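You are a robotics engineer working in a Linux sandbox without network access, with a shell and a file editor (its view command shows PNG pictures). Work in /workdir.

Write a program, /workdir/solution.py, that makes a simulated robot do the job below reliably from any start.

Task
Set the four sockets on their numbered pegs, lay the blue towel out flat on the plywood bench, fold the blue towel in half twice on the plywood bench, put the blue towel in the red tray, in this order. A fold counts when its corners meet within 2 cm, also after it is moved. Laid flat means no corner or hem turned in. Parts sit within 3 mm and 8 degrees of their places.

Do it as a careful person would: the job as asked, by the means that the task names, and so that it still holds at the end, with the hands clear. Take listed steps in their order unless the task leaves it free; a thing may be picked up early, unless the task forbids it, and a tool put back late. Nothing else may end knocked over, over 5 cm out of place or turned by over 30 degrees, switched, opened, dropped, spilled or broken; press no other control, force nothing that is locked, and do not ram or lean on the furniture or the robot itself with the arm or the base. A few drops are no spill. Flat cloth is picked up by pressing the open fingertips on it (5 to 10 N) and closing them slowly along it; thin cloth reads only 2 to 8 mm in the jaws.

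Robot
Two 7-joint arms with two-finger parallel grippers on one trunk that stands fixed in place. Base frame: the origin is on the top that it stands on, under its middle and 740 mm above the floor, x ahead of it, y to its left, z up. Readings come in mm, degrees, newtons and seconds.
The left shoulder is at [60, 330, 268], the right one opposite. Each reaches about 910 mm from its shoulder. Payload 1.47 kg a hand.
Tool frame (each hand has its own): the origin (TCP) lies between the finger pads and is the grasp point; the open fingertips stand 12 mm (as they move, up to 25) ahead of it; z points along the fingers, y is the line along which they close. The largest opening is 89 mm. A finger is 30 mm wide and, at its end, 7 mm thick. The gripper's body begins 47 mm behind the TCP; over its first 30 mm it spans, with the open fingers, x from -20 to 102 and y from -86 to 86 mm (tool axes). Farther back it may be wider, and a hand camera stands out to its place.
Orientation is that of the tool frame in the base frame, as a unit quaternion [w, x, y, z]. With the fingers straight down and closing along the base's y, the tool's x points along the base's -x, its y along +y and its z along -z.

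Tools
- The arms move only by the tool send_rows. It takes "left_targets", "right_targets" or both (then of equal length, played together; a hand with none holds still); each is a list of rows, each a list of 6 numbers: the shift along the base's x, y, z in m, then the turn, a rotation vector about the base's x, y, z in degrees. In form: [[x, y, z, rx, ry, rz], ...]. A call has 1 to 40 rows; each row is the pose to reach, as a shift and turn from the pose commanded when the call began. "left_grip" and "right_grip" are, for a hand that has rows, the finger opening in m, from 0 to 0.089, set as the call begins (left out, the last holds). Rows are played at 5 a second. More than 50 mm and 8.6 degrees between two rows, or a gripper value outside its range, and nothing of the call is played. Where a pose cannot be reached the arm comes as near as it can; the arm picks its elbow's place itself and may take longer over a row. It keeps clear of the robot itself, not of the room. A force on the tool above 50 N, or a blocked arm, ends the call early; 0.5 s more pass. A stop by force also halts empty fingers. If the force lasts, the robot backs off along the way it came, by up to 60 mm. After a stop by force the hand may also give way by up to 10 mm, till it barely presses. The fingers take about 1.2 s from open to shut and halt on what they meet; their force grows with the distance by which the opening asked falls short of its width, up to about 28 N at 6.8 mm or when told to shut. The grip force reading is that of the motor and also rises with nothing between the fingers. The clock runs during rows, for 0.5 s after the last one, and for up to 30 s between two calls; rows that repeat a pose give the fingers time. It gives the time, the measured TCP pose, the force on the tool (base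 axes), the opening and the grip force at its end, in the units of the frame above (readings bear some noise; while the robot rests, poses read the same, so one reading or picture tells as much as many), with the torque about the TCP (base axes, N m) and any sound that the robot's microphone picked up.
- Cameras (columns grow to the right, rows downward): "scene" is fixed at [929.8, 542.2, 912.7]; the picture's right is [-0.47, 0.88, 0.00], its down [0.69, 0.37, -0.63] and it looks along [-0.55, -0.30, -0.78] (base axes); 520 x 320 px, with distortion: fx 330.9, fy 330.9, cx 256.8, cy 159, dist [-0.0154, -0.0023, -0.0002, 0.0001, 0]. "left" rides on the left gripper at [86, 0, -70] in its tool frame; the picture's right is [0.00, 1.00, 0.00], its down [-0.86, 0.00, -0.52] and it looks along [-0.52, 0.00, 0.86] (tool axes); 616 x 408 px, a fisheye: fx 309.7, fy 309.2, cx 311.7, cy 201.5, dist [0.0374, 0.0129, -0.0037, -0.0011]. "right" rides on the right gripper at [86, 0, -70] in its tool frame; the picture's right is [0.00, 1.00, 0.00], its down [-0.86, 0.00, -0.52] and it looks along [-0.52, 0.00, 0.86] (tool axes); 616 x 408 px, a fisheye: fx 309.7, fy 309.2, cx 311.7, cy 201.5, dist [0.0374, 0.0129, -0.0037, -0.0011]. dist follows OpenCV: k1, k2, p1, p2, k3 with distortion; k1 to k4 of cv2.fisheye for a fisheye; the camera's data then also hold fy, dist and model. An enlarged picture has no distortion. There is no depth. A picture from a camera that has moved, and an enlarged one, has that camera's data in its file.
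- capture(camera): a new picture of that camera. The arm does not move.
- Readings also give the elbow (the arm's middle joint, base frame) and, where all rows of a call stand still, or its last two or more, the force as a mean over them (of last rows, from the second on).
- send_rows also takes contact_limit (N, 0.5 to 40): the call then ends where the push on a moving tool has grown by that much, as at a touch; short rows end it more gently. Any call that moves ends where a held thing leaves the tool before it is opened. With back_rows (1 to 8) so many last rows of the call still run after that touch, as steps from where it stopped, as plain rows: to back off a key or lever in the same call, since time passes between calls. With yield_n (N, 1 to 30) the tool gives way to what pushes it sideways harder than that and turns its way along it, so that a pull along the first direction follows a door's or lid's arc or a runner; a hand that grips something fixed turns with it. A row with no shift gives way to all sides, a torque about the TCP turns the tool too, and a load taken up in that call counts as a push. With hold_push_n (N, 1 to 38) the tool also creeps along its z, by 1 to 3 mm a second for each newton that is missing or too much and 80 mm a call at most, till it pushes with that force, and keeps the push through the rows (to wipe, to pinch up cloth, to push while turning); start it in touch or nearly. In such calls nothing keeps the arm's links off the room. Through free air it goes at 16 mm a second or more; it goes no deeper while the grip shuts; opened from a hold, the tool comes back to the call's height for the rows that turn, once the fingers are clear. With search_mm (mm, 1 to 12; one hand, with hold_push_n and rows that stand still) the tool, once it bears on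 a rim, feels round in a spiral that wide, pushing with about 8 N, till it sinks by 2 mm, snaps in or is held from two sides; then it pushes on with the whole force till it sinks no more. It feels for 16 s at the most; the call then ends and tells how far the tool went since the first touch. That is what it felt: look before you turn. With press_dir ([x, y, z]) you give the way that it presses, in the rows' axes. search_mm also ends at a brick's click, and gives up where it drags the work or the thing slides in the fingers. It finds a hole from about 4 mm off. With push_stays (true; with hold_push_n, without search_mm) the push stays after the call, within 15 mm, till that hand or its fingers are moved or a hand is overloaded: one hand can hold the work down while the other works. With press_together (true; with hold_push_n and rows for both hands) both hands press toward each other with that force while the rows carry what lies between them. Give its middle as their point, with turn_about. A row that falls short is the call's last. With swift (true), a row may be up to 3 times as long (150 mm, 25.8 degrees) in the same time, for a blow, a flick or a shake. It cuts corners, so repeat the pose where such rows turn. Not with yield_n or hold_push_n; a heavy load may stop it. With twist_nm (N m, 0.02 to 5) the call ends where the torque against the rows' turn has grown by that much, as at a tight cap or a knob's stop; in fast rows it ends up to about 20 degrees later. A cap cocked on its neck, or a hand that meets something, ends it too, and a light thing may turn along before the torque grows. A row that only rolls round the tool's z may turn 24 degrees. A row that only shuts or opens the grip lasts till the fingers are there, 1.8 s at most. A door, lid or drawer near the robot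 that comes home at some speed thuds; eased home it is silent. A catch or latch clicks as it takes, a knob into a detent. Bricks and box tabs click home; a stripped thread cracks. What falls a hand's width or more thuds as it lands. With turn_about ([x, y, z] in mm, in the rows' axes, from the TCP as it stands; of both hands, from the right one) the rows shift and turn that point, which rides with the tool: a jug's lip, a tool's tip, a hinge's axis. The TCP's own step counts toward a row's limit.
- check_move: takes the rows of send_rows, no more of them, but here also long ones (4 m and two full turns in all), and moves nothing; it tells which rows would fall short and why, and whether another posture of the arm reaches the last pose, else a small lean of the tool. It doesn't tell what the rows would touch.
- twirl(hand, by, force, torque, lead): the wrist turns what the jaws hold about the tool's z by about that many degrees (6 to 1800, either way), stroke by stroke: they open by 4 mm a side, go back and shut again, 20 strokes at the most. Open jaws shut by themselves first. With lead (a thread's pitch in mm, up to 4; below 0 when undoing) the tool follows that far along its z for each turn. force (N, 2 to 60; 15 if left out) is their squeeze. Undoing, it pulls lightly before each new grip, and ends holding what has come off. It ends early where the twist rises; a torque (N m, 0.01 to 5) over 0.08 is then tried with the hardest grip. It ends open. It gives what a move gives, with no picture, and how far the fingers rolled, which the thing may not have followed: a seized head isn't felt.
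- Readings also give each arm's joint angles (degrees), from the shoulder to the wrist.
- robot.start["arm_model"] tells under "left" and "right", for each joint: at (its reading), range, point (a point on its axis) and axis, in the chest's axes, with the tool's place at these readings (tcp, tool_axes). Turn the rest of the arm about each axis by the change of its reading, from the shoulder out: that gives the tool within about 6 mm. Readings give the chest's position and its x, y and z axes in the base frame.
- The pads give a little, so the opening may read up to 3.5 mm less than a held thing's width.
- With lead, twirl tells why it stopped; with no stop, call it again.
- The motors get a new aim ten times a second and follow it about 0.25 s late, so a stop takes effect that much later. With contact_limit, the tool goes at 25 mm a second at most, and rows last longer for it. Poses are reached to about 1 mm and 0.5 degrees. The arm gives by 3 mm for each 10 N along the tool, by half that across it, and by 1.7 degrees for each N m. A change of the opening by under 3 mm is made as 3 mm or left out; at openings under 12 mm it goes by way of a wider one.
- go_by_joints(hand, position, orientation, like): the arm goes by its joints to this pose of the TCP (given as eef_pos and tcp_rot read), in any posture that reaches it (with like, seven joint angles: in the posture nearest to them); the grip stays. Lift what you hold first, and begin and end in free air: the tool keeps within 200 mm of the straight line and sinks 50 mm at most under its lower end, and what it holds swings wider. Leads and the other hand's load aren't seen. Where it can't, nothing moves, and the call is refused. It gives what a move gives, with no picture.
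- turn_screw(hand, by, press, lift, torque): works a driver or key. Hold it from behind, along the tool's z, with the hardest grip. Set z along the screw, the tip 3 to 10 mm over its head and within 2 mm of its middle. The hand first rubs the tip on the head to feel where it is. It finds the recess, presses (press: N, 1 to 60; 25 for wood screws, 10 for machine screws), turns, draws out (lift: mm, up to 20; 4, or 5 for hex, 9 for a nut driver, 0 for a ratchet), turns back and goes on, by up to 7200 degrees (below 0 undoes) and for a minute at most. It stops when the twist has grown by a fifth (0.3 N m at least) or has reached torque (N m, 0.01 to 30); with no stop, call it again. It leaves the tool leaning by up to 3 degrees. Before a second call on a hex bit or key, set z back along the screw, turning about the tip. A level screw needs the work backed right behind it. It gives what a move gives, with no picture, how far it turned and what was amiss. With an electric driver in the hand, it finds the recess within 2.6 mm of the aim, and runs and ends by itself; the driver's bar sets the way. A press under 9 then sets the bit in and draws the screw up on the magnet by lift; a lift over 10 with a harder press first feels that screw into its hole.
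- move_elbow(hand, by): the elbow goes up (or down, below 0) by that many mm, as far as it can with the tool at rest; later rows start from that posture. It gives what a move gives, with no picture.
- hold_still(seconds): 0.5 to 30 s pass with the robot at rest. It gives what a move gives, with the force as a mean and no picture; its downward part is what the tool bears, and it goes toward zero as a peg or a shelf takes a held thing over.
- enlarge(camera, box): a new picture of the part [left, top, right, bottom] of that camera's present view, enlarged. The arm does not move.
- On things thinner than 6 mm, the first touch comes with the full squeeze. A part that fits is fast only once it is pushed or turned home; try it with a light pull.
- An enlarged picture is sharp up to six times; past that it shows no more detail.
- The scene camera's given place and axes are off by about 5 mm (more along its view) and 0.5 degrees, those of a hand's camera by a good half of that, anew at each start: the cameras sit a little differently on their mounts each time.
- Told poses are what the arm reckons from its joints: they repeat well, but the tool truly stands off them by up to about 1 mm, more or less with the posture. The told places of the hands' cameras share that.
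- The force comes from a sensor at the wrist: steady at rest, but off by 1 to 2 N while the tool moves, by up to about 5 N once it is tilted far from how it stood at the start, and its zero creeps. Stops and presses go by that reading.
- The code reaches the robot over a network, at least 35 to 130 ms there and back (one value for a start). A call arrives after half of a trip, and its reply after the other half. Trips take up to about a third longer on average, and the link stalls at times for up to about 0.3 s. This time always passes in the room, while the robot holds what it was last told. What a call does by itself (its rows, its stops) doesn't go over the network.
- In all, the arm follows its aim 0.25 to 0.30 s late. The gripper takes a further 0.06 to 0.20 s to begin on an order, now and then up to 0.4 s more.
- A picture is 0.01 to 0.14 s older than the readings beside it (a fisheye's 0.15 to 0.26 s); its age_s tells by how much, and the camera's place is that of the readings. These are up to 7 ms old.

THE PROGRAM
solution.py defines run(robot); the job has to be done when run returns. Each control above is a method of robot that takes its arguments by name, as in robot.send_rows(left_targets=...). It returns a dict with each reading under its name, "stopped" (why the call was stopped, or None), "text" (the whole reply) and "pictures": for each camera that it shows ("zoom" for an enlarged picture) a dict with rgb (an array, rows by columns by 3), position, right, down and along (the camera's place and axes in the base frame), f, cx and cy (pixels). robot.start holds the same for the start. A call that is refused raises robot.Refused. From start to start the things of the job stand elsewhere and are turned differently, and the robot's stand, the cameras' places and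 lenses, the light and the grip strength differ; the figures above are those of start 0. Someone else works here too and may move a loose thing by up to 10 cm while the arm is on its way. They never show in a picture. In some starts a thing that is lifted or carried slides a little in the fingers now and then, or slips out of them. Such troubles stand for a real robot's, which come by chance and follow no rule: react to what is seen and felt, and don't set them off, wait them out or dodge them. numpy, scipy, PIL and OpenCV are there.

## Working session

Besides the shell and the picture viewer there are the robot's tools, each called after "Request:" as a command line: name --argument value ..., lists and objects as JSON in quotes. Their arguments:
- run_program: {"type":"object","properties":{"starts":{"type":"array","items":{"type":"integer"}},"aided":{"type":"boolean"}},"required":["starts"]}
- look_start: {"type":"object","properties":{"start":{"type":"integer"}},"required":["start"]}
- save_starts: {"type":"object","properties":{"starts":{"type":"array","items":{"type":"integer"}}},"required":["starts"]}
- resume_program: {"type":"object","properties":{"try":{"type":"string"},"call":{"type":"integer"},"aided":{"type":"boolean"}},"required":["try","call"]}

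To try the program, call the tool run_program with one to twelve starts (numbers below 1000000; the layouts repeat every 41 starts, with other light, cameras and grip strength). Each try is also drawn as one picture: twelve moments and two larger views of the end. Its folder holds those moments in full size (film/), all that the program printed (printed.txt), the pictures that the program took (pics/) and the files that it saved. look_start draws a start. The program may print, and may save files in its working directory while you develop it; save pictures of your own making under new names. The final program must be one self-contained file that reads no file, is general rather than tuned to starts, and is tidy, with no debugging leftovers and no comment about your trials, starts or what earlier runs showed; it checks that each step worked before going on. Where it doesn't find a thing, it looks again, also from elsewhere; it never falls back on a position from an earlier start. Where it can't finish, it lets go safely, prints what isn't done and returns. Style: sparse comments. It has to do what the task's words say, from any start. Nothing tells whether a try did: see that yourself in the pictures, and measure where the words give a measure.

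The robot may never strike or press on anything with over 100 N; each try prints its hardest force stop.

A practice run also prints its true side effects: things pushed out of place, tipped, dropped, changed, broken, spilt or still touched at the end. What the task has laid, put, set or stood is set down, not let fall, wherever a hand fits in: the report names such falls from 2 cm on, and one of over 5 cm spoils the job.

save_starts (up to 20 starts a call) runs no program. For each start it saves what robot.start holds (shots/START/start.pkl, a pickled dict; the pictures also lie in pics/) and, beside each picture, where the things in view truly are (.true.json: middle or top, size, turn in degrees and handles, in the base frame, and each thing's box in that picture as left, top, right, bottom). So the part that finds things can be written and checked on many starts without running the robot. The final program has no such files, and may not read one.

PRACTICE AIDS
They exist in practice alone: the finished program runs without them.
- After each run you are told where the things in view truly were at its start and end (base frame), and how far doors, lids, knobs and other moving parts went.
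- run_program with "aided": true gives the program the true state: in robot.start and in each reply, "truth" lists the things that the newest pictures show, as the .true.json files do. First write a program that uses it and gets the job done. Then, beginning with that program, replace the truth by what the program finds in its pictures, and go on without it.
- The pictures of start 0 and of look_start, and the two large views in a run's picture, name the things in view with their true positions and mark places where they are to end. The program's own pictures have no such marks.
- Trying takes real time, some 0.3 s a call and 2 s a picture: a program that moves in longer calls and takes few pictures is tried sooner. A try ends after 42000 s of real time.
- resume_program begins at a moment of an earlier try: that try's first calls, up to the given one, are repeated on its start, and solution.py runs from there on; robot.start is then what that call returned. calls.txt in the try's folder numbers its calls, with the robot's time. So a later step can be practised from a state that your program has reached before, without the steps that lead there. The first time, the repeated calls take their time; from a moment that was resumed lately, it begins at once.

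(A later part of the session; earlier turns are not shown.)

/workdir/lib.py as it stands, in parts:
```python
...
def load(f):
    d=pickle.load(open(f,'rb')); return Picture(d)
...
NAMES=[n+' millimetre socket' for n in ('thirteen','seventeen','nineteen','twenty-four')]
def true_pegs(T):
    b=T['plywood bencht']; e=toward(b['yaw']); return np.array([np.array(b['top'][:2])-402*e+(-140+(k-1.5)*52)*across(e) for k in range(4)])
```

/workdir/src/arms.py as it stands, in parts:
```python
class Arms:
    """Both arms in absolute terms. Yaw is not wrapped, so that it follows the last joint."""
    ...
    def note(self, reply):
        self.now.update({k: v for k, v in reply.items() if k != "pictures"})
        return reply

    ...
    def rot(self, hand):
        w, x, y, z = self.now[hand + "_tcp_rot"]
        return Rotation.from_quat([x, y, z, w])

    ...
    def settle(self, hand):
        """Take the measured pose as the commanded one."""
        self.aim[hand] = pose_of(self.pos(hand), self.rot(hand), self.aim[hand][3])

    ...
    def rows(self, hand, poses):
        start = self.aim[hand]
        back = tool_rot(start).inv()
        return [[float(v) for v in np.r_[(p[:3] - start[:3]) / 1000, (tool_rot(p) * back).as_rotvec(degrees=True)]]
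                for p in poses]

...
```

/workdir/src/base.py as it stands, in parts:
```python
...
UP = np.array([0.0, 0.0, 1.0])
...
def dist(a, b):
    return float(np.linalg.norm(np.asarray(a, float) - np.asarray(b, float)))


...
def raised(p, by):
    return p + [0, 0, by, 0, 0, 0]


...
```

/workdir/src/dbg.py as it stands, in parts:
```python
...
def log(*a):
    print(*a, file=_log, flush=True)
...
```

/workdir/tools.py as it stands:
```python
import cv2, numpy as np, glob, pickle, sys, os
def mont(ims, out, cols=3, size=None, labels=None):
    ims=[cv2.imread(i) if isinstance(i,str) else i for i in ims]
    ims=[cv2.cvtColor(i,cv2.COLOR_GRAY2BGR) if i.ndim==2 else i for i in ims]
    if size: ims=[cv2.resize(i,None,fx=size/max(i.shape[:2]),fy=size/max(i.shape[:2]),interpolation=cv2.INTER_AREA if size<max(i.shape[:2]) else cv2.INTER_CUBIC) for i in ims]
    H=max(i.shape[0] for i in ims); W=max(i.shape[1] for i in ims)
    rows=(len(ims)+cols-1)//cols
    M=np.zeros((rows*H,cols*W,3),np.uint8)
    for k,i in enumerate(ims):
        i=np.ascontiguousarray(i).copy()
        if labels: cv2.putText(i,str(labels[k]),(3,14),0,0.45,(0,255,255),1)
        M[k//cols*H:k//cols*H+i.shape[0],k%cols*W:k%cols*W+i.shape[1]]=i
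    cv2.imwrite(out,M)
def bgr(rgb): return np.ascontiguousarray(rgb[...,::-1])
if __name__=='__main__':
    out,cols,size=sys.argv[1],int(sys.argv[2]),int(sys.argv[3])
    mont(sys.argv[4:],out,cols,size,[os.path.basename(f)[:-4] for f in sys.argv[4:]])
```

```bash
cd /workdir && cat src/dbg.py src/eyes.py exp/e11.py exp/prim.py b.sh lib.py; cat src/things.py
```

```text
import pickle, time
np.set_printoptions(suppress=True, precision=1, linewidth=250)
_n = [0]
_log = open("log.txt", "a")
def log(*a):
    print(*a, file=_log, flush=True)
def keep(name, obj):
    _n[0] += 1
    if isinstance(obj, Picture):
        obj = obj.data
    pickle.dump(obj, open(f"{_n[0]:03d}_{name}.pkl", "wb"))
def truth(A, word):
    return [t for t in A.now.get("truth", []) if word in t["name"]]
def brief(A, hand, tag=""):
    log(tag, hand[0], "t", A.now["t"], A.pos(hand), A.aim[hand][3:].round(), "F", A.force(hand), "w", A.width(hand), A.now[hand+"_grip_force"], "q", A.joints(hand).round().astype(int), "ez", A.now[hand+"_elbow"][2])
def towel_truth(A, tag=""):
    for t in truth(A, "towel"):
        log(tag, "towel", np.array(t["own_corners"]).astype(int).tolist(), t["lies_open"], t["top_z"])
def snap(A, centre=(380, 120, 50), half=330, name="s"):
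    if not hasattr(A, "scene0"):
        A.scene0 = Picture(A.robot.start["pictures"]["scene"]) if "scene" in A.robot.start.get("pictures", {}) else Picture(A.robot.capture(camera="scene")["pictures"]["scene"])
    p = A.scene0
    uv = p.project(np.array(centre, float)); r = half * p.f[0] / dist(centre, p.pos)
    z = A.note(A.robot.enlarge(camera="scene", box=[int(k) for k in (max(0, uv[0]-r), max(0, uv[1]-r), min(p.w, uv[0]+r), min(p.h, uv[1]+r))]))
    towel_truth(A, name)
    return z
def corners(A):
    return np.array(truth(A, "towel")[0]["own_corners"])
def bench_xy(A, u, v):
    b = [t for t in A.robot.start["truth"] if "bench" in t["name"]][0]
    e = toward(b["yaw"])
    return np.array(b["top"][:2]) + u*e + v*across(e)
_take = Eyes.take
def _keep_take(self, hand, box=None):
    P = _take(self, hand, box); A = self.arms
    keep(hand + ("_zoom" if box else ""), dict(P.data, truth=A.now.get("truth"), tcp=A.pos(hand), aim=A.aim[hand].copy(), hand=hand, width=A.width(hand), t=A.now["t"], error=self.error.get(hand), wood=self.wood.get(hand)))
    return P
Eyes.take = _keep_take
def _fmt(v):
    if isinstance(v, Socket): return f"S{v.k}({v.foot.round(1)} tilt {v.tilt:.1f} yaw {v.yaw():.1f})"
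    if isinstance(v, Rail): return f"Rail({v.middle.round(1)} {v.yaw:.1f} {v.lift:.1f})"
    if isinstance(v, (Picture,)): return "P"
    if isinstance(v, np.ndarray): return str(v.round(1)) if v.size < 13 else "arr"
    if isinstance(v, (list, tuple)): return "(" + ", ".join(_fmt(x) for x in v[:8]) + ")"
    if isinstance(v, dict): return "{" + ", ".join(f"{k}: {_fmt(x)}" for k, x in v.items()) + "}"
    if isinstance(v, float): return f"{v:.2f}"
    return str(v)[:110] if isinstance(v, (str, int, bool, np.generic, type(None))) else type(v).__name__
_A = []
def trace(cls, *names, args=True):
    for name in names:
        def wrap_(f, name=name):
            def g(*a, **k):
                t0 = time.process_time()
                r = f(*a, **k)
                log(f"[{_A[0].now['t'] if _A else 0} #{_n[0]} cpu{time.process_time()-t0:.1f}] {name}", _fmt(a[1:]) if args else "", "->", _fmt(r))
                return r
            return g
        f = cls.__dict__[name]
        setattr(cls, name, staticmethod(wrap_(f.__func__)) if isinstance(f, staticmethod) else wrap_(f))
_init = Arms.__init__
def _init2(self, robot):
    _A.append(self); _init(self, robot)
    check = robot.check_move
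Arms.__init__ = _init2
_send = Arms.send
def _send2(self, tracks, grips=None, **o):
    r = _send(self, tracks, grips, **o)
    if r or o or grips:
        for h in tracks: brief(self, h, f"   {'HALT ' + r[:150] if r else ''} {grips or ''} {o or ''}")
    for h in tracks:
        if self.now[h + "_elbow"][2] < 330: log("LOW ELBOW", h, self.now[h + "_elbow"], self.joints(h))
    return r
Arms.send = _send2
_possible = Arms.possible
def _possible2(self, ways):
    r = _possible(self, ways)
    if not r: log("   impossible", {h: _fmt(w[-1]) for h, w in ways.items()})
    return r
Arms.possible = _possible2
trace(SocketSetter, "choose", "held", "look_from", "locate")
trace(Socket, "find"); trace(Rail, "refined", args=False)
CAMERA_AT = np.array([86.3, 0.0, -69.1])
CAMERA_AXES = np.array([[0.0, 1.0, 0.0], [-0.8559, 0.0, -0.5172], [-0.5172, 0.0, 0.8559]])
# Outline of an open finger as the hand's camera sees it: from, to, inward (tool axes).
FINGER_EDGES = (((-11.2, 44.4, 11.3), (9.7, 44.4, 11.3), (0, 0, -1)),
                ((-14.2, 44.4, 8.3), (-14.2, 44.4, -18.7), (1, 0, 0)),
                ((16.4, 47.5, 9.8), (16.4, 49.5, 9.8), (0, 0, -1)),
                ((16.4, 50.9, 7.8), (16.4, 50.9, -0.2), (0, -1, 0)))


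def tint(rgb):
    """Red and blue against green, on a log scale, so that shade drops out."""
    logs = np.log(np.asarray(rgb, np.float32) + 6)
    return logs[..., ::2] - logs[..., 1:2]


def wood_colour(pictures):
    """The commonest yellowish colour of the top that the robot stands on."""
    spots = Grid((150, 0), (130, 260), 6).points()
    pixels = np.concatenate([p.sample(spots, cv2.blur(p.rgb, (3, 3)))[p.shows(spots)] for p in pictures])
    pixels = pixels[(pixels.max(1) > 50) & (tint(pixels)[:, 1] < -0.2)]
    tints = tint(pixels)
    middle = np.median(tints, 0)
    for radius in (0.15, 0.1, 0.08):
        near = np.linalg.norm(tints - middle, axis=1) < radius
        middle = np.median(tints[near], 0)
    return np.median(pixels[near], 0)


def mount_error(pictures):
    """How the camera sits on its mount, from the outline of the open fingers."""
    view = pictures[0].placed(CAMERA_AT, CAMERA_AXES)
    image = -60 * np.log(np.mean([p.rgb.max(2) for p in pictures], 0).astype(np.float32) + 10)
    points, along, inward = [], [], []
    for mirror, (a, b, into) in itertools.product(np.array([[1.0, 1, 1], [1, -1, 1]]), FINGER_EDGES):
        points += list(np.linspace(a, b, 7) * mirror)
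        along += [unit(np.subtract(b, a)) * mirror] * 7
        inward += [into * mirror] * 7
    points, along, inward = map(np.array, (points, along, inward))
    error = np.zeros(4)
    for span in (8, 6, 3, 1.5, 1):
        found, normal, step = edge_hits(view.nudged(error), image, points, along, inward, span)

        def misfit(e):
            return ((view.nudged(e).project(points) - found) * normal).sum(1) * (step > 2)

        error = optimize.least_squares(misfit, error, loss="cauchy", f_scale=max(span / 3, 0.4)).x
    return error


class Eyes:
    """Pictures from the hands, with the mount corrected and the colours taken relative to the plywood."""

    def __init__(self, arms):
        self.arms = arms
        self.error, self.wood, self.lens = {}, {}, {}

    def take(self, hand, box=None):
        if self.arms.moving:
            self.arms.wait(0.5)
        robot = self.arms.robot
        reply = robot.capture(camera=hand) if box is None else robot.enlarge(camera=hand, box=box)
        return Picture(self.arms.note(reply)["pictures"][hand if box is None else "zoom"])

    def learn(self, hand, pictures):
        self.error[hand] = mount_error(pictures)
        self.wood[hand] = wood_colour(pictures)
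        self.lens[hand] = pictures[0]

    def develop(self, hand, picture):
        picture = picture.nudged(self.error[hand])
        smooth = cv2.GaussianBlur(picture.rgb.astype(np.float32), (0, 0), 0.7)
        picture.light = picture.rgb * (100 / self.wood[hand]).astype(np.float32)
        picture.tint = tint(smooth) - tint(self.wood[hand])
        return picture

    def look(self, hand):
        return self.develop(hand, self.take(hand))

    def zoom(self, hand, point, half):
        rot = self.arms.rot(hand)
        view = self.lens[hand].placed(self.arms.pos(hand) + rot.apply(CAMERA_AT), rot.apply(CAMERA_AXES))
        reach = min(max(52, half * view.f[0] / dist(point, view.pos)), 200)
        u, v = np.clip(view.nudged(self.error[hand]).project(point), reach, [view.w - reach, view.h - reach])
        return self.develop(hand, self.take(hand, [int(k) for k in (u - reach, v - reach, u + reach, v + reach)]))
def run(robot):
    W = Worker(robot)
    try:
        SocketSetter(W).set_all()
    except Trouble as e:
        log("TROUBLE", e); print("TROUBLE", e)
    log("END", W.arms.now["t"])
def pinch(A, h, xy, cdir, opening=40, yaw=None, push=7):
    if yaw is None: yaw = A.easy_yaw(h, xy, cdir + 90, 180)
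    z = max(A.pos(h)[2], 130)
    A.move(h, A.here(h, z=z), pose(xy, 130, yaw), pose(xy, 45, yaw), grip=opening)
    A.attempt({h: [pose(xy, 20, yaw)]}, contact_limit=4)
    A.grip(h, 0, rows=2, hold_push_n=push); brief(A, h, "pinched")
    A.grip(h, 0)
def tension(A, e, limit=3.0, step=5, most=20):
    L, R = HANDS
    for i in range(most):
        A.follow({L: [A.here(L, A.aim[L][:2]+e*step)], R: [A.here(R, A.aim[R][:2]-e*step)]})
        f = (A.force(R)-A.force(L))[:2] @ e / 2
        log("span", round(dist(A.pos(L), A.pos(R))), round(f, 1), A.width(L), A.width(R))
        if f > limit: break
#!/bin/bash
cd /workdir; ./mk.sh src/base.py src/arms.py src/edges.py src/eyes.py src/things.py src/bench.py src/sockets.py "$@"
import sys,pickle,json,glob,os,time
for _f in os.environ.get('MODS','base arms edges eyes things bench sockets cloth towel').split():
    if os.path.exists(f'/workdir/src/{_f}.py'): exec(compile(open(f'/workdir/src/{_f}.py').read(),f'/workdir/src/{_f}.py','exec'))
from tools import *
np.set_printoptions(suppress=True,precision=2,linewidth=220)
def load(f):
    d=pickle.load(open(f,'rb')); return Picture(d)
def survey(folder,n=6):
    Ps=[load(f) for f in sorted(glob.glob(folder+'/*.pkl'))[:n]]
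    E=Eyes(None)
    for h in HANDS: E.learn(h,[P for P in Ps if P.data['hand']==h])
    T={}
    for P in Ps:
        for t in P.data['truth'] or []: T[t['name']+('t' if 'top' in t else '')]=t
    return E,[E.develop(P.data['hand'],P) for P in Ps],T
def dev(f):
    P=load(f); E=Eyes(None); h=P.data['hand']; E.error[h]=P.data['error']; E.wood[h]=P.data['wood']; return E.develop(h,P)
NAMES=[n+' millimetre socket' for n in ('thirteen','seventeen','nineteen','twenty-four')]
def true_pegs(T):
    b=T['plywood bencht']; e=toward(b['yaw']); return np.array([np.array(b['top'][:2])-402*e+(-140+(k-1.5)*52)*across(e) for k in range(4)])
SIZES = (13, 17, 19, 24)
RADII = (11.5, 12.5, 14.0, 17.5)
LENGTH, HEX_PLAY = 38.0, 0.15
BAND = (3.2, 15.8)
NUMBER_AT, NUMBER_SIZE = 28.6, (9.1, 7.1)
RAIL_TOP, PEG_TOP, PEG_SIDE, PEG_PITCH = 12.0, 25.5, 9.7, 52.0
TAG_SIDE, TAG_OFFSET = 18.0, 27.0
# Sums of red, green and blue that are nil on plywood and high on the red, yellow, green and blue marks.
DYES = np.array([[1, -1, 0], [0.5, 0.5, -1], [-1, 1, 0], [-1, 0, 1]], np.float32)


def dyed(picture, k):
    a, b = picture.tint[..., 0], picture.tint[..., 1]
    hue = ((a > 0.38) & (b > -0.4), (b < -0.42) & (abs(a) < 0.3),
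           (a < -0.33) & (b < 0.16), (b + 0.5 * a > 0.45) & (a < -0.25))[k]
    return hue & (picture.light.max(2) > 22)


def woody(picture):
    return (np.linalg.norm(picture.tint, axis=2) < 0.16) & (picture.light[..., 1] > 25)


def clothy(picture):
    a, b = picture.tint[..., 0], picture.tint[..., 1]
    return (b - a > 0.72) & (a < -0.2) & (b + 0.5 * a < 0.5) & (picture.light[..., 2] > 40)


def marks(picture, k, z):
    """Small patches of the k-th colour: where each lies at height z, its area, and its pixels."""
    count, labels = cv2.connectedComponents(cv2.dilate(dyed(picture, k).astype(np.uint8), np.ones((3, 3))))
    labels *= dyed(picture, k)
    found = []
    for label, box in enumerate(ndimage.find_objects(labels), 1):
        pixels = np.argwhere(labels[box] == label)[:, ::-1] + [box[1].start, box[0].start]
        place = picture.on_plane(pixels.mean(0), z)
        scale = dist(place, picture.pos) / picture.f[0]
        if len(pixels) >= 4 and scale * picture.f[0] < 900 and 8 < scale * (np.ptp(pixels, axis=0).max() + 1) < 55:
            found.append((place[:2], len(pixels) * scale ** 2, pixels))
    return found


def align(picture, edges, start, slack, spans):
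    """Moves a model until its edges lie on the picture's.

    edges(state) gives groups of (image, signed, points, along, inward); slack is how far each number may stray.
    Gives the state and, for each group, the share of its points that found their edge."""
    state = np.array(start, float)
    for span in spans:
        groups = edges(state, state)
        hits = [edge_hits(picture, *group[:1], *group[2:], span, group[1]) for group in groups]
        found, normal, step = (np.concatenate(part) for part in zip(*hits))
        scale = dist(groups[0][2][0], picture.pos) / picture.f[0]
        weight = np.clip(step * 0.5 - 0.4, 0, 1) * scale
        anchor = state.copy()

        def misfit(s):
            points = np.concatenate([group[2] for group in edges(s, anchor)])
            return np.r_[((picture.project(points) - found) * normal).sum(1) * weight, 0.2 * (s - start) / slack]

        def loss(z):
            rho = np.array([np.log1p(z), 1 / (1 + z), -1 / (1 + z) ** 2])
            rho[:, -len(state):] = [z[-len(state):], np.ones(len(state)), np.zeros(len(state))]
            return rho

        fit = optimize.least_squares(misfit, state, loss=loss, f_scale=max(span / 5, 0.15), max_nfev=12)
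        state = fit.x
    good = (np.abs(fit.fun[:len(step)]) < 0.4 * weight / scale) & (step > 1.5)
    return state, [float(part.mean()) for part in np.split(good, np.cumsum([len(g[2]) for g in groups])[:-1])]


class Rail:
    def __init__(self, middle, yaw, lift=0.0):
        self.middle, self.yaw, self.lift = np.array(middle, float), yaw, lift

    def peg(self, k):
        return self.middle + (k - 1.5) * PEG_PITCH * toward(self.yaw)

    def tag(self, k):
        return self.peg(k) + TAG_OFFSET * across(toward(self.yaw))

    def gap(self, xy):
        """Distance from the rail's plate."""
        along = toward(self.yaw)
        offset = np.asarray(xy)[..., :2] - self.middle - 9 * across(along)
        return np.hypot(np.maximum(abs(offset @ along) - 120, 0), np.maximum(abs(offset @ across(along)) - 31, 0))

    @staticmethod
    def spot(pictures):
        """The row of coloured tags on a dark plate; nearer pictures count for more."""
        seen = [(k, m[0], dist(p.pos, at(m[0], 0))) for p in pictures for k in range(4) for m in marks(p, k, RAIL_TOP)]
        best, votes = None, 0
        for (i, a, _), (j, b, _) in itertools.product(seen, seen):
            if j - i < 2 or abs(dist(a, b) - (j - i) * PEG_PITCH) > 10:
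                continue
            along = unit(b - a)
            rail = Rail((a + b) / 2 + (3 - i - j) * PEG_PITCH / 2 * along - TAG_OFFSET * across(along), heading(along))
            near = [(k, far ** -4 / (9 + dist(xy, rail.tag(k)) ** 2)) for k, xy, far in seen if dist(xy, rail.tag(k)) < 10]
            plate = np.array([[at(rail.peg(k + 0.5), RAIL_TOP) for k in range(3)]])
            dark = any(np.median(p.sample(plate, p.tint)[..., 1]) > 0.2 for p in pictures)
            if dark and len({k for k, _ in near}) > 2 and sum(w for _, w in near) > votes:
                best, votes = rail, sum(w for _, w in near)
        return best

    def refined(self, picture, bare, spans, slack):
        """Fitted to the tags and the bare pegs, with the number of them that matched."""
        images = [picture.light @ DYES[k] for k in range(4)] + [picture.rgb.min(2).astype(np.float32)]
        parts = [(k, self.tag, TAG_SIDE, RAIL_TOP, k) for k in range(4)]
        parts += [(k, self.peg, PEG_SIDE, PEG_TOP, 4) for k in bare]
        turn = Rotation.from_euler("z", self.yaw, degrees=True)
        shapes = []
        for k, place, side, z, image in parts:
            if picture.shows(at(place(k), z), 10):
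                points, along, inward = (turn.apply(v) for v in outline(square((0, 0), side, z), 5))
                shapes.append((images[image], points + at(place(k) - self.middle, 0), along, inward))
        if not shapes:
            return self, 0

        def edges(state, _):
            spin = Rotation.from_euler("z", state[2], degrees=True).as_matrix().T
            return [(image, True, points @ spin + at(state[:2], state[3]), along, inward)
                    for image, points, along, inward in shapes]

        state, shares = align(picture, edges, np.r_[self.middle, 0, self.lift], np.array(slack), spans)
        return Rail(state[:2], self.yaw + state[2], state[3]), sum(share > 0.6 for share in shares)


class Socket:
    """Its foot is the middle of the drive end, its z the axis, and its x points at one of its numbers."""

    def __init__(self, k, foot, rot=None):
        self.k, self.radius = k, RADII[k] * 0.994
        self.foot = np.array(foot, float)
        self.rot = Rotation.identity() if rot is None else rot
        self.axis = self.rot.apply(UP)
        self.middle = self.foot + LENGTH / 2 * self.axis
        self.tilt = math.degrees(math.acos(np.clip(self.axis[2], -1, 1)))

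    def yaw(self):
        return heading(self.rot.apply([1, 0, 0]))

    def carried(self, turn, old, new):
        return Socket(self.k, new + turn.apply(self.foot - old), turn * self.rot)

    def facing(self, picture):
        """The side that the camera sees, the way round from there, and how far round it sees."""
        view = picture.pos - self.middle
        front = view - (view @ self.axis) * self.axis
        return unit(front), np.cross(self.axis, unit(front)), math.acos(min(self.radius / np.linalg.norm(front), 0.9))

    def wall(self, picture, shares, heights):
        front, side, extent = self.facing(picture)
        angles = np.asarray(shares, float)[:, None, None] * extent
        rings = self.radius * (np.cos(angles) * front + np.sin(angles) * side)
        return self.foot + rings + np.asarray(heights, float)[:, None] * self.axis

    def band_match(self, picture, pixels):
        """Slid so that its band covers these pixels, with the overlap."""
        socket = self
        for _ in range(3):
            wall = socket.wall(picture, np.linspace(-1, 1, 15), BAND)
            rim = picture.project(np.r_[wall[:, 0], wall[::-1, 1]]).astype(np.float32)
            moments = cv2.moments(rim)
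            if moments["m00"] < 1:
                return socket, 0.0
            middle = np.array([moments["m10"], moments["m01"]]) / moments["m00"]
            seen, drawn = picture.on_plane([pixels.mean(0), middle], wall[4:11, :, 2].mean())
            socket = Socket(self.k, socket.foot + seen - drawn, self.rot)
        canvas = cv2.fillPoly(np.zeros((picture.h, picture.w), np.uint8), [rim.round().astype(np.int32)], 1)
        both = canvas[pixels[:, 1], pixels[:, 0]].sum()
        return socket, float(both / (canvas.sum() + len(pixels) - both))

    def refined(self, picture, spans, shift, turn):
        """Fitted to its band, its flanks and its rim; shift and turn say how far it may move and turn."""
        dye = picture.light @ DYES[self.k]
        grey = 60 * np.log(picture.rgb.astype(np.float32).mean(2) + 20)
        front, side, extent = self.facing(picture)

        def ring(angles, z, sense):
            out = np.cos(angles)[:, None] * front + np.sin(angles)[:, None] * side
            return self.radius * out + z * self.axis, np.cross(self.axis, out), sense * np.tile(self.axis, (len(out), 1))

        def flanks(heights):
            out = np.repeat([math.cos(extent) * front + s * math.sin(extent) * side for s in (1, -1)], len(heights), 0)
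            return self.radius * out + np.tile(heights, 2)[:, None] * self.axis, np.tile(self.axis, (len(out), 1)), -out

        arc = np.linspace(-0.8, 0.8, 15) * extent
        beyond = (picture.pos - self.foot) @ self.axis > LENGTH + 10
        rim = np.linspace(0, 2 * math.pi, 37)[1:] if beyond else arc
        groups = [(dye, True, *ring(arc, BAND[0], 1)), (dye, True, *ring(arc, BAND[1], -1)),
                  (dye, True, *flanks(np.linspace(BAND[0] + 1.5, BAND[1] - 1.5, 5))),
                  (grey, False, *flanks(np.linspace(18, 36, 5))), (grey, False, *ring(rim, LENGTH, -1))]

        def posed(state):
            pivot = self.foot + 10 * self.axis
            return self.carried(Rotation.from_rotvec(state[3:], degrees=True), pivot, pivot + state[:3])

        def edges(state, _):
            socket = posed(state)
            spin = (socket.rot * self.rot.inv()).as_matrix().T
            return [(*g[:2], socket.foot + g[2] @ spin, *g[3:]) for g in groups]

        state, shares = align(picture, edges, np.zeros(6), np.r_[shift, turn], spans)
        return posed(state), shares

    def fitted(self, picture, spans, shift, turn):
        """Refined and spun, with a mark from 0 to 1 for how well the picture bears it out."""
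        socket, shares = self.refined(picture, spans, shift, turn)
        socket, number = socket.spun(picture)
        return socket, float(np.dot(shares, [0.2, 0.2, 0.1, 0.1, 0.2]) + 0.2 * np.clip(number / 0.4, 0, 1))

    @staticmethod
    def find(picture, k, near):
        """Standing or lying, on the bench or on the rail."""
        patches = [m for m in marks(picture, k, 12) if m[1] > 25 and dist(m[0], near) < 70]
        best, mark = None, 0.6
        for place, _, pixels in sorted(patches, key=lambda m: -m[1])[:2]:
            standing = [Socket(k, at(place, z)).band_match(picture, pixels) for z in (0, RAIL_TOP)]
            lying = [Socket(k, at(place, z + RADII[k]), Rotation.from_euler("ZY", [a, 90], degrees=True))
                     for a in range(0, 360, 10) for z in (0, RAIL_TOP)] if standing[0][1] < 0.85 else []
            guesses = standing + [socket.band_match(picture, pixels) for socket in lying]
            for guess, overlap in sorted(guesses, key=lambda g: -g[1])[:8]:
                if overlap > 0.4 and mark < 0.9:
                    slack = ((5, 5, 0.5), (0.5, 0.5, 0.01)) if guess.tilt < 45 else ((5, 5, 0.3), (0.6, 0.6, 10))
                    socket, score = guess.fitted(picture, (3, 1.5, 0.8), *slack)
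                    if score > mark:
                        best, mark = socket, score
        return best

    def spun(self, picture):
        """Turned about its axis to match the number on its side and the hexagon, with the number's contrast."""
        grey = cv2.GaussianBlur(np.log(picture.rgb.astype(np.float32) + 20), (0, 0), 0.8)
        front, side, _ = self.facing(picture)
        angles = np.radians(np.arange(-55, 55.1, 0.5))[:, None, None]

        def radial(turn=0.0):
            return np.cos(angles + turn) * front + np.sin(angles + turn) * side

        def on_number(spots):
            spots = np.asarray(spots, float)[..., None]
            return picture.sample(self.foot + (self.radius + 0.3) * radial() + spots[:, 0] * radial(math.pi / 2)
                                  + (NUMBER_AT + spots[:, 1]) * self.axis, grey)

        frame, _, inward = outline(square((0, 0), 1, 0), 8, 0.1)
        frame, inward = frame[:, :2] * NUMBER_SIZE, inward[:, :2]
        margin = on_number(frame + 0.4 * inward)
        digits = on_number(list(itertools.product(np.linspace(-3.4, 3.4, 25), np.linspace(-2.2, 2.2, 9))))
        border = np.minimum(np.abs(margin - on_number(frame - 0.4 * inward)).max(2), 0.25).mean(1)
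        number = digits[..., 1].std(1) - 2 * margin[..., 1].std(1) + 2 * border

        hexagon = 0
        if (picture.pos - self.foot) @ self.axis > LENGTH + 10:
            flats = []
            for turn in np.radians(np.arange(0, 360, 30)):
                line = self.foot + LENGTH * self.axis + radial(turn + math.pi / 2) * (
                    SIZES[self.k] * np.r_[-0.26:-0.14:4j, 0.14:0.26:4j])[:, None]
                inner, outer = (picture.sample(line + radial(turn) * (SIZES[self.k] / 2 + HEX_PLAY + d), grey)
                                for d in (-0.25, 0.25))
                flats.append(np.minimum(np.abs(outer - inner).max(2), 0.3).mean(1))
            hexagon = np.maximum(np.mean(flats[::2], 0), np.mean(flats[1::2], 0))
        best = int(np.argmax(ndimage.gaussian_filter1d(number + hexagon, 2)))
        x = radial()[best, 0]
        return Socket(self.k, self.foot, Rotation.from_matrix(np.c_[x, np.cross(self.axis, x), self.axis])), number[best]
```

```bash
cd /workdir && python3 -c "
import pickle, numpy as np
s=pickle.load(open('shots/0/start.pkl','rb'))
for h in ('left','right'):
    m=s['arm_model'][h]
    for k,v in m.items(): print(h,k,v)
print([k for k in s])
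"
```

```text
left at [-68.25, -21.95, 51.35, 123.19, 17.95, 71.87, 155.15]
left range [[-175.0, 175.0], [-116.0, 118.0], [-175.0, 175.0], [-3.0, 181.0], [-175.0, 175.0], [-95.0, 178.0], [-175.0, 175.0]]
left point [[60.0, 330.0, 0.0], [60.0, 330.0, 0.0], [19.4, 228.3, 271.8], [68.8, 241.3, 284.1], [395.1, 365.7, 247.1], [395.1, 365.7, 247.1], [464.0, 397.5, 150.0]]
left axis [[0.0, 0.0, -1.0], [-0.9288, 0.3706, 0.0], [0.1385, 0.3471, -0.9275], [-0.3116, 0.9043, 0.2919], [-0.8625, -0.3981, 0.3124], [-0.4194, 0.9078, -0.0009], [0.0008, 0.0014, 1.0]]
left slides [False, False, False, False, False, False, False]
left tcp [463.9, 397.2, 0.2]
left tool_axes [[-1.0, 0.0009, 0.0008], [0.0009, 1.0, -0.0014], [-0.0008, -0.0014, -1.0]]
right at [15.11, 22.09, 25.19, 80.29, -9.42, 79.63, -139.64]
right range [[-175.0, 175.0], [-116.0, 118.0], [-175.0, 175.0], [-3.0, 181.0], [-175.0, 175.0], [-95.0, 178.0], [-175.0, 175.0]]
right point [[60.0, -330.0, 0.0], [60.0, -330.0, 0.0], [166.4, -301.3, 271.5], [203.1, -268.2, 253.6], [478.5, -50.8, 267.5], [478.5, -50.8, 267.5], [536.5, -1.6, 170.5]]
right axis [[0.0, 0.0, 1.0], [-0.2606, 0.9654, 0.0], [0.3631, 0.098, 0.9266], [-0.6165, 0.7709, 0.1601], [0.7498, 0.6369, -0.1793], [-0.6475, 0.762, -0.0009], [0.0012, -0.0002, -1.0]]
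right slides [False, False, False, False, False, False, False]
right tcp [536.7, -1.7, 20.7]
right tool_axes [[-1.0, 0.0001, -0.0012], [0.0001, 1.0, -0.0002], [0.0012, -0.0002, -1.0]]
['stopped', 'text', 't', 'left_eef_pos', 'left_tcp_rot', 'left_wrist_force', 'left_moment', 'left_grip_width', 'left_grip_force', 'left_joint angles', 'left_elbow', 'right_eef_pos', 'right_tcp_rot', 'right_wrist_force', 'right_moment', 'right_grip_width', 'right_grip_force', 'right_joint angles', 'right_elbow', 'chest position', 'chest axes', 'pictures', 'arm_model']
```

```bash
cd /workdir && ls shots/0 shots/0/* | head -20; cat > t_lay.py <<'E'
from lib import *
for s in range(41):
    T={}
    for f in glob.glob(f'shots/{s}/pics/*.true.json')+glob.glob(f'shots/{s}/*.true.json'):
        d=json.load(open(f))
        for t in (d if isinstance(d,list) else d.get('things',d)):
            T[t['name']+('t' if 'top' in t else '')]=t
    out=[]
    for n in NAMES:
        t=T.get(n) or T.get(n+'t')
        if t is None: out.append('?'); continue
        xy=np.array(t.get('middle',t.get('top'))[:2]); 
        d=(np.linalg.norm(xy),dist(xy,(60,330)),dist(xy,(60,-330)))
        out.append(f"({xy[0]:.0f},{xy[1]:.0f})"+('P' if d[0]<130 else '')+('B' if min(d[1:])<190 else ''))
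    b=T['plywood bencht']; pg=true_pegs(T)
    print(s,int(b['yaw']),np.round(b['top'][:2]).astype(int),' '.join(out),'pegs',pg[0].round().astype(int),pg[3].round().astype(int))
E
python3 t_lay.py
```

```text
shots/0/start.pkl

shots/0:
pics
start.pkl

shots/0/pics:
000_left.json
000_left.png
000_left.true.json
000_right.json
000_right.png
000_right.true.json
000_scene.json
000_scene.png
000_scene.true.jsonTraceback (most recent call last):
  File "/workdir/t_lay.py", line 12, in <module>
    xy=np.array(t.get('middle',t.get('top'))[:2]);
                ~~~~~~~~~~~~~~~~~~~~~~~~~~~~^^^^
TypeError: 'NoneType' object is not subscriptable
```

```bash
cd /workdir && cut -c1-260 runs/017_start7/log.txt | tail -25; echo; cut -c1-260 runs/017_start2/log.txt | tail -12; echo;  cut -c1-260 runs/017_start1/log.txt | tail -32
```

```text
    {'left': 89.0, 'right': 89.0}  l t 12.6 [480.1 219.  359.7] [ 0. 12. -3.] F [-0.1 -0.5  0.1] w 88.7 0.1 q [  5 -18   8 117   3  69  12] ez 563.1
    {'left': 89.0, 'right': 89.0}  r t 12.6 [ 480.4 -218.9  359.6] [ 0. 12.  3.] F [ 0.3 -0.2 -0.3] w 88.7 0.1 q [-12 -20  22 117   9  70   8] ez 560.0
    {'left': 89.0, 'right': 89.0}  l t 16.7 [329.6 260.6 399.6] [90. 12. -3.] F [ 0.2 -0.5 -0.2] w 88.7 0.0 q [-13 -49  14 129  14  87  88] ez 498.1
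    {'left': 89.0, 'right': 89.0}  r t 16.7 [ 329.8 -259.5  399.9] [-90.  12.   3.] F [0.  0.1 0.1] w 88.7 0.1 q [-30 -53  22 128  23  92  78] ez 482.1
   impossible {'left': '[ 133.3 -136.1  190.   -81.1    0.    -0. ]'}
   impossible {'left': '[ 133.3 -136.1  190.   -51.1    0.    -0. ]'}
   impossible {'left': '[ 133.3 -136.1  190.  -111.1   -0.    -0. ]'}
   impossible {'left': '[ 133.3 -136.1  190.   -21.1    0.    -0. ]'}
    {'right': 89.0}  r t 31.4 [ 132.6 -135.8  190.1] [ 69.  -4. -11.] F [ 0.2 -0.5  0.3] w 88.7 0.1 q [ 32 -50  32 156  20  82 -23] ez 489.9
[31.4 #6 cpu0.1] look_from ([ 133.3 -136.1], 190) -> right
[32.5 #7 cpu0.0] refined  -> (Rail([ 133.3 -136.7] 134.9 0.4), 8)
    {'right': 89.0}  r t 36.3 [ 78.3  17.6 114.7] [ 27. -21. -11.] F [ 0.3 -0.7  0.2] w 88.7 0.2 q [ 22  -2  54 138  22  62  36] ez 562.0
[36.3 #7 cpu0.0] look_from ([78.7 17.6], 115, [ 188.3 -191.9]) -> right
[37.4 #8 cpu0.1] find (0, [78.7 17.6]) -> S0([74.7 15.1 -0. ] tilt 0.4 yaw 43.2)
[37.4 #8 cpu0.2] locate (0) -> S0([74.7 15.1 -0. ] tilt 0.4 yaw 43.2)
[37.4 #8 cpu0.1] choose (S0([74.7 15.1 -0. ] tilt 0.4 yaw 43.2), generator) -> (right, [ 74.7  15.1  38.   13.2 -23.4  -5.5], 22.86, 14, [ 188.3 -191.9   50.    14.9  -23.2   -6.2])
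    {'right': 36.861999999999995}  r t 39.4 [73.9 15.4 68.1] [ 13. -23.  -5.] F [ 0.1 -0.6  0. ] w 36.5 0.1 q [ 22   3  54 145  26  48  44] ez 559.0
     {'contact_limit': 8} r t 41.2 [74.6 15.8 37.5] [ 13. -23.  -5.] F [ 0.  -0.2  0.3] w 36.5 0.0 q [ 24  11  52 146  20  40  47] ez 548.9
    {'right': 0}  r t 42.7 [74.6 15.7 37.5] [ 13. -23.  -5.] F [ 0.1 -0.4  0.3] w 22.8 25.7 q [ 24  11  52 146  20  40  47] ez 548.9
   HALT right hand out of reach, approached as far as the arm can   r t 43.5 [74.3 15.3 41.5] [ 13. -23.  -5.] F [ 0.2 -0.2 -0.5] w 22.8 24.8 q [ 24  10  53 146  21  41  46] ez 550.8
   HALT stopped in row 1 (right hand): the force on the tool changed by as much as was asked; the commanded pose now lies on the row's line, as far along as t  {'contact_limit': 3} r t 44.7 [74.2 15.2 37.5] [ 13. -23.  -6.] F [ 0.  -0.6  0.8] w 22.8 24.8 q [ 2
    {'right': 30.862}  r t 46.3 [74.2 15.3 37.4] [ 13. -23.  -6.] F [ 0.  -0.4  0.3] w 30.8 0.1 q [ 24  11  52 146  20  40  47] ez 549.1
   HALT right hand out of reach, approached as far as the arm can   r t 47.1 [74.1 15.  42.7] [ 13. -23.  -6.] F [ 0.1 -0.4  0.2] w 30.8 0.0 q [ 24  10  53 146  21  41  46] ez 550.8
TROUBLE a move was cut short: right hand out of reach, approached as far as the arm can
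END 47.1

    {'left': 89.0, 'right': 89.0}  l t 4.7 [354.8 293.8 354.7] [-127.    6.    4.] F [ 0.  -0.1  0.3] w 88.8 0.1 q [  20  -40   -6  131   -9   84 -111] ez 526.9
    {'left': 89.0, 'right': 89.0}  r t 4.7 [ 363.  -514.   338.2] [-21.   6.  -4.] F [ 0.3 -0.3 -0.3] w 88.8 0.1 q [-36 -30   4 129   2  74 -12] ez 547.9
    {'left': 89.0, 'right': 89.0}  l t 12.5 [480.  219.3 360. ] [ 0. 12. -3.] F [-0.4  0.4  0. ] w 88.8 0.1 q [ -5 -19  16 117   6  69  10] ez 561.3
    {'left': 89.0, 'right': 89.0}  r t 12.5 [ 480.3 -219.4  359.9] [ 0. 12.  3.] F [-0.5 -0.1  0.1] w 88.8 0.0 q [-22 -22  30 117  13  70   4] ez 557.0
    {'left': 89.0, 'right': 89.0}  l t 16.6 [329.3 260.1 399.5] [90. 12. -3.] F [-0.4 -0.3  0. ] w 88.8 0.2 q [-23 -52  19 129  20  90  82] ez 488.9
    {'left': 89.0, 'right': 89.0}  r t 16.6 [ 329.7 -260.1  399.5] [-90.  12.   3.] F [-0.2 -0.5 -0.3] w 88.8 0.0 q [-38 -56  25 128  28  94  73] ez 469.9
   HALT right hand out of reach, approached as far as the arm can {'right': 89.0}  r t 27.4 [195.4 154.1 189.2] [52.  2.  0.] F [ 0.2 -0.2  0. ] w 88.8 0.0 q [-34 -32  99 113  34  65  -1] ez 511.9
TROUBLE a move was cut short: right hand out of reach, approached as far as the arm can
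END 27.4

    {'left': 89.0}  l t 101.0 [ 271.2 -124.2  114.7] [-65.   0.  -0.] F [ 0.1  0.3 -0.2] w 88.7 0.0 q [ 17  22  51 118 -22  50  16] ez 528.1
[101.0 #16 cpu0.0] look_from ([ 271.9 -124.5], 115, [ 114.3 -118.2]) -> left
[102.0 #17 cpu0.2] find (2, [ 271.9 -124.5]) -> S2([ 268.6 -128.9   -0.5] tilt 0.1 yaw -44.8)
[102.0 #17 cpu0.2] locate (2) -> S2([ 268.6 -128.9   -0.5] tilt 0.1 yaw -44.8)
[102.0 #17 cpu0.1] choose (S2([ 268.6 -128.9   -0.5] tilt 0.1 yaw -44.8), generator) -> (left, [ 268.6 -128.9   35.5  -74.8    0.    -0. ], 27.83, 14, [ 114.3 -118.2   48.   -75.1    0.    -0. ])
    {'left': 41.832}  l t 103.9 [ 267.7 -129.4   65.2] [-75.   0.   0.] F [0.  0.2 0.2] w 41.6 0.1 q [ 21  29  47 119 -30  45  11] ez 508.1
     {'contact_limit': 8} l t 105.7 [ 268.1 -129.1   35.8] [-75.   0.  -0.] F [-0.2  0.4  0. ] w 41.6 0.0 q [ 24  32  44 119 -33  42  14] ez 496.1
    {'left': 0}  l t 107.1 [ 268.2 -128.9   35.9] [-75.   0.  -0.] F [ 0.   0.4 -0.1] w 27.6 27.9 q [ 24  32  44 119 -33  42  14] ez 496.1
[110.4 #18 cpu0.1] held (S2([ 114.3 -118.2   52. ] tilt 0.1 yaw -45.1), left, P) -> S2([ 114.1 -118.    51.2] tilt 0.5 yaw -44.8)
[110.4 #18 cpu0.0] refined  -> (Rail([ 132.7 -136.8] 134.9 -0.0), 3)
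     {'contact_limit': 12} l t 113.3 [ 114.7 -118.3   47.7] [-76.   0.  -1.] F [0.1 3.4 6.6] w 27.6 27.7 q [ 31  23  51 132 -30  37  29] ez 525.0
    {'left': 35.832}  l t 114.7 [ 114.7 -118.3   47.6] [-76.   0.  -1.] F [-0.2  0.2  0. ] w 35.5 0.1 q [ 31  23  51 132 -30  37  29] ez 525.0
   impossible {'left': '[170.   97.6 115.  -64.7   0.   -0. ]'}
   impossible {'left': '[170.   97.6 115.  -94.7  -0.   -0. ]'}
   impossible {'left': '[170.   97.6 115.  -34.7   0.   -0. ]'}
   impossible {'left': '[170.   97.6 115.  -64.7  -5.1  10.8]'}
   impossible {'left': '[170.   97.6 115.  -94.7   1.   12. ]'}
   impossible {'left': '[170.   97.6 115.  -34.7  -9.9   6.8]'}
   impossible {'left': '[ 170.    97.6  115.  -124.7   -0.    -0. ]'}
   impossible {'left': '[170.   97.6 115.   -4.7   0.   -0. ]'}
   impossible {'left': '[170.   97.6 115.  -64.7 -10.3  21.7]'}
   impossible {'left': '[170.   97.6 115.   -4.7 -12.    1. ]'}
   impossible {'left': '[170.   97.6 115.  -94.7   2.   23.9]'}
   impossible {'left': '[ 170.    97.6  115.  -124.7    6.8    9.9]'}
   impossible {'left': '[170.   97.6 115.  -34.7 -19.7  13.7]'}
   impossible {'left': '[ 170.    97.6  115.  -154.7   -0.    -0. ]'}
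   impossible {'left': '[170.   97.6 115.   25.3   0.    0. ]'}
   impossible {'left': '[170.   97.6 115.   -4.7 -23.9   2. ]'}
   impossible {'left': '[170.   97.6 115.   25.3 -10.8  -5.1]'}
   HALT left hand out of reach, approached as far as the arm can   l t 118.8 [ 114.8 -118.1  153. ] [-75.  -0.  -1.] F [ 0.   0.3 -0.1] w 35.5 0.0 q [ 17   4  67 128  -4  50  11] ez 558.9
TROUBLE a move was cut short: left hand out of reach, approached as far as the arm can
END 118.8
```

```bash
cd /workdir && python3 - <<'E'
import json
d=json.load(open('shots/7/pics/000_scene.true.json'))
print(json.dumps(d)[:2500])
E
python3 tools.py tmp/m.png 3 520 runs/017_start7/film/*0[5-9]*.png 2>/dev/null; ls runs/017_start7 runs/017_start7/film
```

```text
{"time_s": 0.0, "things": [{"name": "thirteen millimetre socket", "centre": [75.0, 16.0, 19.0], "size": [23.0, 23.0, 38.0], "yaw": 43.0, "tilt": 0, "foot_top_z": [0.0, 38.0], "box": [169, 165, 177, 177]}, {"name": "seventeen millimetre socket", "centre": [285.0, -185.0, 19.0], "size": [25.0, 25.0, 38.0], "yaw": -86.0, "tilt": 0, "foot_top_z": [0.0, 38.0], "box": [168, 234, 179, 248]}, {"name": "nineteen millimetre socket", "centre": [129.0, 147.0, 19.0], "size": [28.0, 28.0, 38.0], "yaw": 145.0, "tilt": 0, "foot_top_z": [0.0, 38.0], "box": [206, 150, 215, 163]}, {"name": "twenty-four millimetre socket", "centre": [236.0, -88.0, 19.0], "size": [35.0, 35.0, 38.0], "yaw": -150.0, "tilt": 0, "foot_top_z": [0.0, 38.0], "box": [179, 205, 191, 221]}, {"name": "blue towel", "centre": [381.0, 144.0, 16.0], "corners": [[369.0, 242.0, 15.0], [225.0, 67.0, 15.0], [341.0, 50.0, 21.0], [508.0, 177.0, 13.0]], "top_z": 48.0, "own_corners": [[342.0, 88.0, 1.0], [489.0, 168.0, 1.0], [450.0, 202.0, 24.0], [233.0, 94.0, 1.0]], "lies_open": 0.26, "box": [215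, 170, 303, 217]}, {"name": "plywood bench", "top": [318.0, 247.0, 0.0], "size": [1290.0, 690.0], "yaw": 45.0}, {"name": "red tray", "top": [602.0, 400.0, 4.0], "size": [230.0, 300.0], "yaw": 60.0}, {"name": "red tray", "centre": [602.0, 400.0, 15.0], "size": [240.0, 310.0, 30.0], "yaw": 60.0, "tilt": 0, "foot_top_z": [0.0, 30.0], "box": [311, 137, 420, 224]}]}
runs/017_start7:
001_left.pkl
002_right.pkl
003_left.pkl
004_right.pkl
005_left.pkl
006_right.pkl
007_right_zoom.pkl
008_right_zoom.pkl
calls.txt
film
film.png
log.txt
pics
printed.txt
solution.py

runs/017_start7/film:
00_0s.png
01_8s.png
02_8s.png
03_14s.png
04_23s.png
05_23s.png
06_31s.png
07_31s.png
08_37s.png
09_43s.png
10_43s.png
11_47s.png
```

```bash
cd /workdir && sed -i "s/t.get('middle',t.get('top'))/t.get('centre',t.get('top'))/" t_lay.py && python3 t_lay.py
```

```text
0 45 [318 247] (221,5) (188,-43) (294,-32) (128,136) pegs [ 188 -191] [ 78 -81]
1 45 [318 247] (214,53) (307,3) (269,-128) (165,97) pegs [ 188 -191] [ 78 -81]
2 -90 [ 300 -250] (350,121) (129,98) (217,-82) (267,-21) pegs [ 82 152] [238 152]
3 45 [318 247] (334,-87) (231,64) (351,40) (140,-26) pegs [ 188 -191] [ 78 -81]
4 45 [318 247] (206,113) (261,-33) (329,-20) (84,179)B pegs [ 188 -191] [ 78 -81]
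5 45 [318 247] (234,83) (320,-147) (256,-164) (294,-60) pegs [ 188 -191] [ 78 -81]
6 90 [150   0] (365,-336) (238,-214) (218,-300)B (442,-166) pegs [ 368 -402] [ 212 -402]
7 45 [318 247] (75,16)P (285,-185) (129,147) (236,-88) pegs [ 188 -191] [ 78 -81]
8 45 [318 247] (312,-146) (256,-12) (203,128) (286,-220) pegs [ 188 -191] [ 78 -81]
9 45 [318 247] (237,-56) (283,-187) (133,98) (13,152)B pegs [ 188 -191] [ 78 -81]
10 45 [318 247] (139,19) (65,126) (273,-126) (336,-115) pegs [ 188 -191] [ 78 -81]
11 45 [318 247] (188,129) (175,-18) (374,-71) (327,-28) pegs [ 188 -191] [ 78 -81]
12 45 [318 247] (83,152)B (284,19) (172,-24) (104,-234)B pegs [ 188 -191] [ 78 -81]
13 90 [150 100] (444,-233) (431,-165) (367,-175) (262,-132) pegs [ 368 -302] [ 212 -302]
14 45 [318 247] (90,134) (275,-70) (252,-143) (233,24) pegs [ 188 -191] [ 78 -81]
15 45 [318 247] (274,-134) (322,-169) (178,-2) (275,-12) pegs [ 188 -191] [ 78 -81]
16 45 [318 247] (261,-151) (82,85)P (268,5) (331,-14) pegs [ 188 -191] [ 78 -81]
17 90 [150 100] (343,-196) (368,-134) (84,-220)B (267,-134) pegs [ 368 -302] [ 212 -302]
18 45 [318 247] (402,-35) (212,4) (115,97) (65,183)B pegs [ 188 -191] [ 78 -81]
19 45 [318 247] (132,129) (303,-152) (112,24)P (275,-78) pegs [ 188 -191] [ 78 -81]
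20 45 [318 247] (322,-184) (144,4) (280,-61) (153,123) pegs [ 188 -191] [ 78 -81]
21 90 [150 100] (201,-143) (111,-35)P (179,-80) (3,-168)B pegs [ 368 -302] [ 212 -302]
22 45 [318 247] (286,-77) (221,-107) (104,46)P (250,15) pegs [ 188 -191] [ 78 -81]
23 45 [318 247] (208,-118) (349,-188) (124,86) (268,-139) pegs [ 188 -191] [ 78 -81]
24 45 [318 247] (297,-137) (376,-22) (148,90) (-2,142) pegs [ 188 -191] [ 78 -81]
25 45 [318 247] (238,-156) (407,-38) (306,-6) (144,3) pegs [ 188 -191] [ 78 -81]
26 45 [318 247] (246,-100) (337,-109) (386,-59) (237,-263)B pegs [ 188 -191] [ 78 -81]
27 45 [318 247] (376,-128) (212,25) (281,-6) (139,168)B pegs [ 188 -191] [ 78 -81]
28 45 [318 247] (419,-2) (155,5) (113,204)B (266,57) pegs [ 188 -191] [ 78 -81]
29 45 [318 247] (234,-141) (313,-140) (246,29) (148,95) pegs [ 188 -191] [ 78 -81]
30 90 [150 100] (77,-64)P (326,-19) (406,-64) (449,-269) pegs [ 368 -302] [ 212 -302]
31 45 [318 247] (290,-232) (292,-94) (276,48) (236,-29) pegs [ 188 -191] [ 78 -81]
32 45 [318 247] (152,28) (267,-112) (235,-4) (281,35) pegs [ 188 -191] [ 78 -81]
33 45 [318 247] (273,-16) (231,-56) (366,-28) (164,155) pegs [ 188 -191] [ 78 -81]
34 45 [318 247] (147,16) (213,6) (334,22) (207,-113) pegs [ 188 -191] [ 78 -81]
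35 45 [318 247] (261,8) (215,86) (177,138) (340,23) pegs [ 188 -191] [ 78 -81]
36 45 [318 247] (132,69) (209,63) (159,119) (282,-5) pegs [ 188 -191] [ 78 -81]
37 45 [318 247] (326,32) (358,-96) (97,196)B (290,-176) pegs [ 188 -191] [ 78 -81]
38 -90 [ 300 -250] (116,-76) (322,-5) (364,129) (214,-84) pegs [ 82 152] [238 152]
39 45 [318 247] (317,-8) (213,-48) (114,192)B (67,138) pegs [ 188 -191] [ 78 -81]
40 45 [318 247] (232,-143) (149,-26) (350,-135) (141,47) pegs [ 188 -191] [ 78 -81]
```

View /workdir/runs/017_start7/film/10_43s.png

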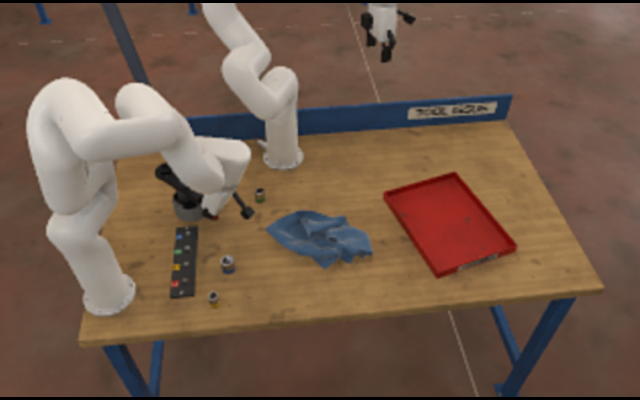

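```bash
cd /workdir && tail -12 runs/017_start7/calls.txt | cut -c1-200; cat > exp/e12.py <<'E'
def run(robot):
    A = Arms(robot); h = "right"
    p = A.aim[h]; log(p)
    def chk(name, poses):
        r = robot.check_move(right_targets=A.rows(h, poses))
        log(name, r["text"][:420].replace("\n", " | "))
    chk("up30", [raised(p, 30)])
    chk("up 5 steps", [raised(p, z) for z in range(5, 80, 5)])
    ax = -A.rot(h).apply(UP)
    chk("axis", [p + np.r_[ax * d, 0, 0, 0] for d in range(5, 80, 5)])
    chk("in", [p + [-d, 0, 0, 0, 0, 0] for d in range(3, 60, 3)])
    r = robot.send_rows(right_targets=A.rows(h, [raised(p, 30)]))
    log(r["text"][:900])
    A.note(r); A.settle(h); p = A.aim[h]
    r = robot.send_rows(right_targets=A.rows(h, [p + np.r_[ax * 30, 0, 0, 0]]))
    log(r["text"][:900])
E
./b.sh src/dbg.py exp/e12.py
```

```text
25 36.3 s send_rows
26 37.4 s hold_still
27 37.5 s enlarge
28 37.8 s check_move
29 38.0 s check_move
30 39.4 s send_rows
31 41.2 s send_rows
32 42.7 s send_rows
33 43.5 s send_rows
34 44.7 s send_rows
35 46.3 s send_rows
36 47.1 s send_rows
```

Request:
resume_program --try "runs/017_start7" --call 32

```text
start 7: the program ran to its end; ended at 45 s after 6 calls; force stops 0; side effects: rail socket is still touched; picture: runs/018_start7/film.png
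truly, at the start (base frame, mm): thirteen millimetre socket middle [75.0, 16.0, 19.0], turned 43.0 degrees; seventeen millimetre socket middle [285.0, -185.0, 19.0], turned -86.0 degrees; nineteen millimetre socket middle [129.0, 147.0, 19.0], turned 145.0 degrees; twenty-four millimetre socket middle [236.0, -88.0, 19.0], turned -150.0 degrees; blue towel middle [381.0, 144.0, 16.0], its own corners [[342.0, 88.0, 1.0], [489.0, 168.0, 1.0], [450.0, 202.0, 24.0], [233.0, 94.0, 1.0]], 26% lying open; plywood bench top [318.0, 247.0, 0.0], turned 45.0 degrees; red tray top [602.0, 400.0, 4.0], turned 60.0 degrees; red tray middle [602.0, 400.0, 15.0], turned 60.0 degrees
truly, at the end (base frame, mm): thirteen millimetre socket middle [87.0, 18.0, 49.0], turned 43.0 degrees; seventeen millimetre socket middle [285.0, -185.0, 19.0], turned -86.0 degrees; nineteen millimetre socket middle [129.0, 147.0, 19.0], turned 145.0 degrees; twenty-four millimetre socket middle [236.0, -88.0, 19.0], turned -150.0 degrees; blue towel middle [381.0, 144.0, 16.0], its own corners [[342.0, 88.0, 1.0], [489.0, 168.0, 1.0], [450.0, 202.0, 24.0], [233.0, 94.0, 1.0]], 26% lying open; plywood bench top [318.0, 247.0, 0.0], turned 45.0 degrees; red tray top [602.0, 400.0, 4.0], turned 60.0 degrees
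```

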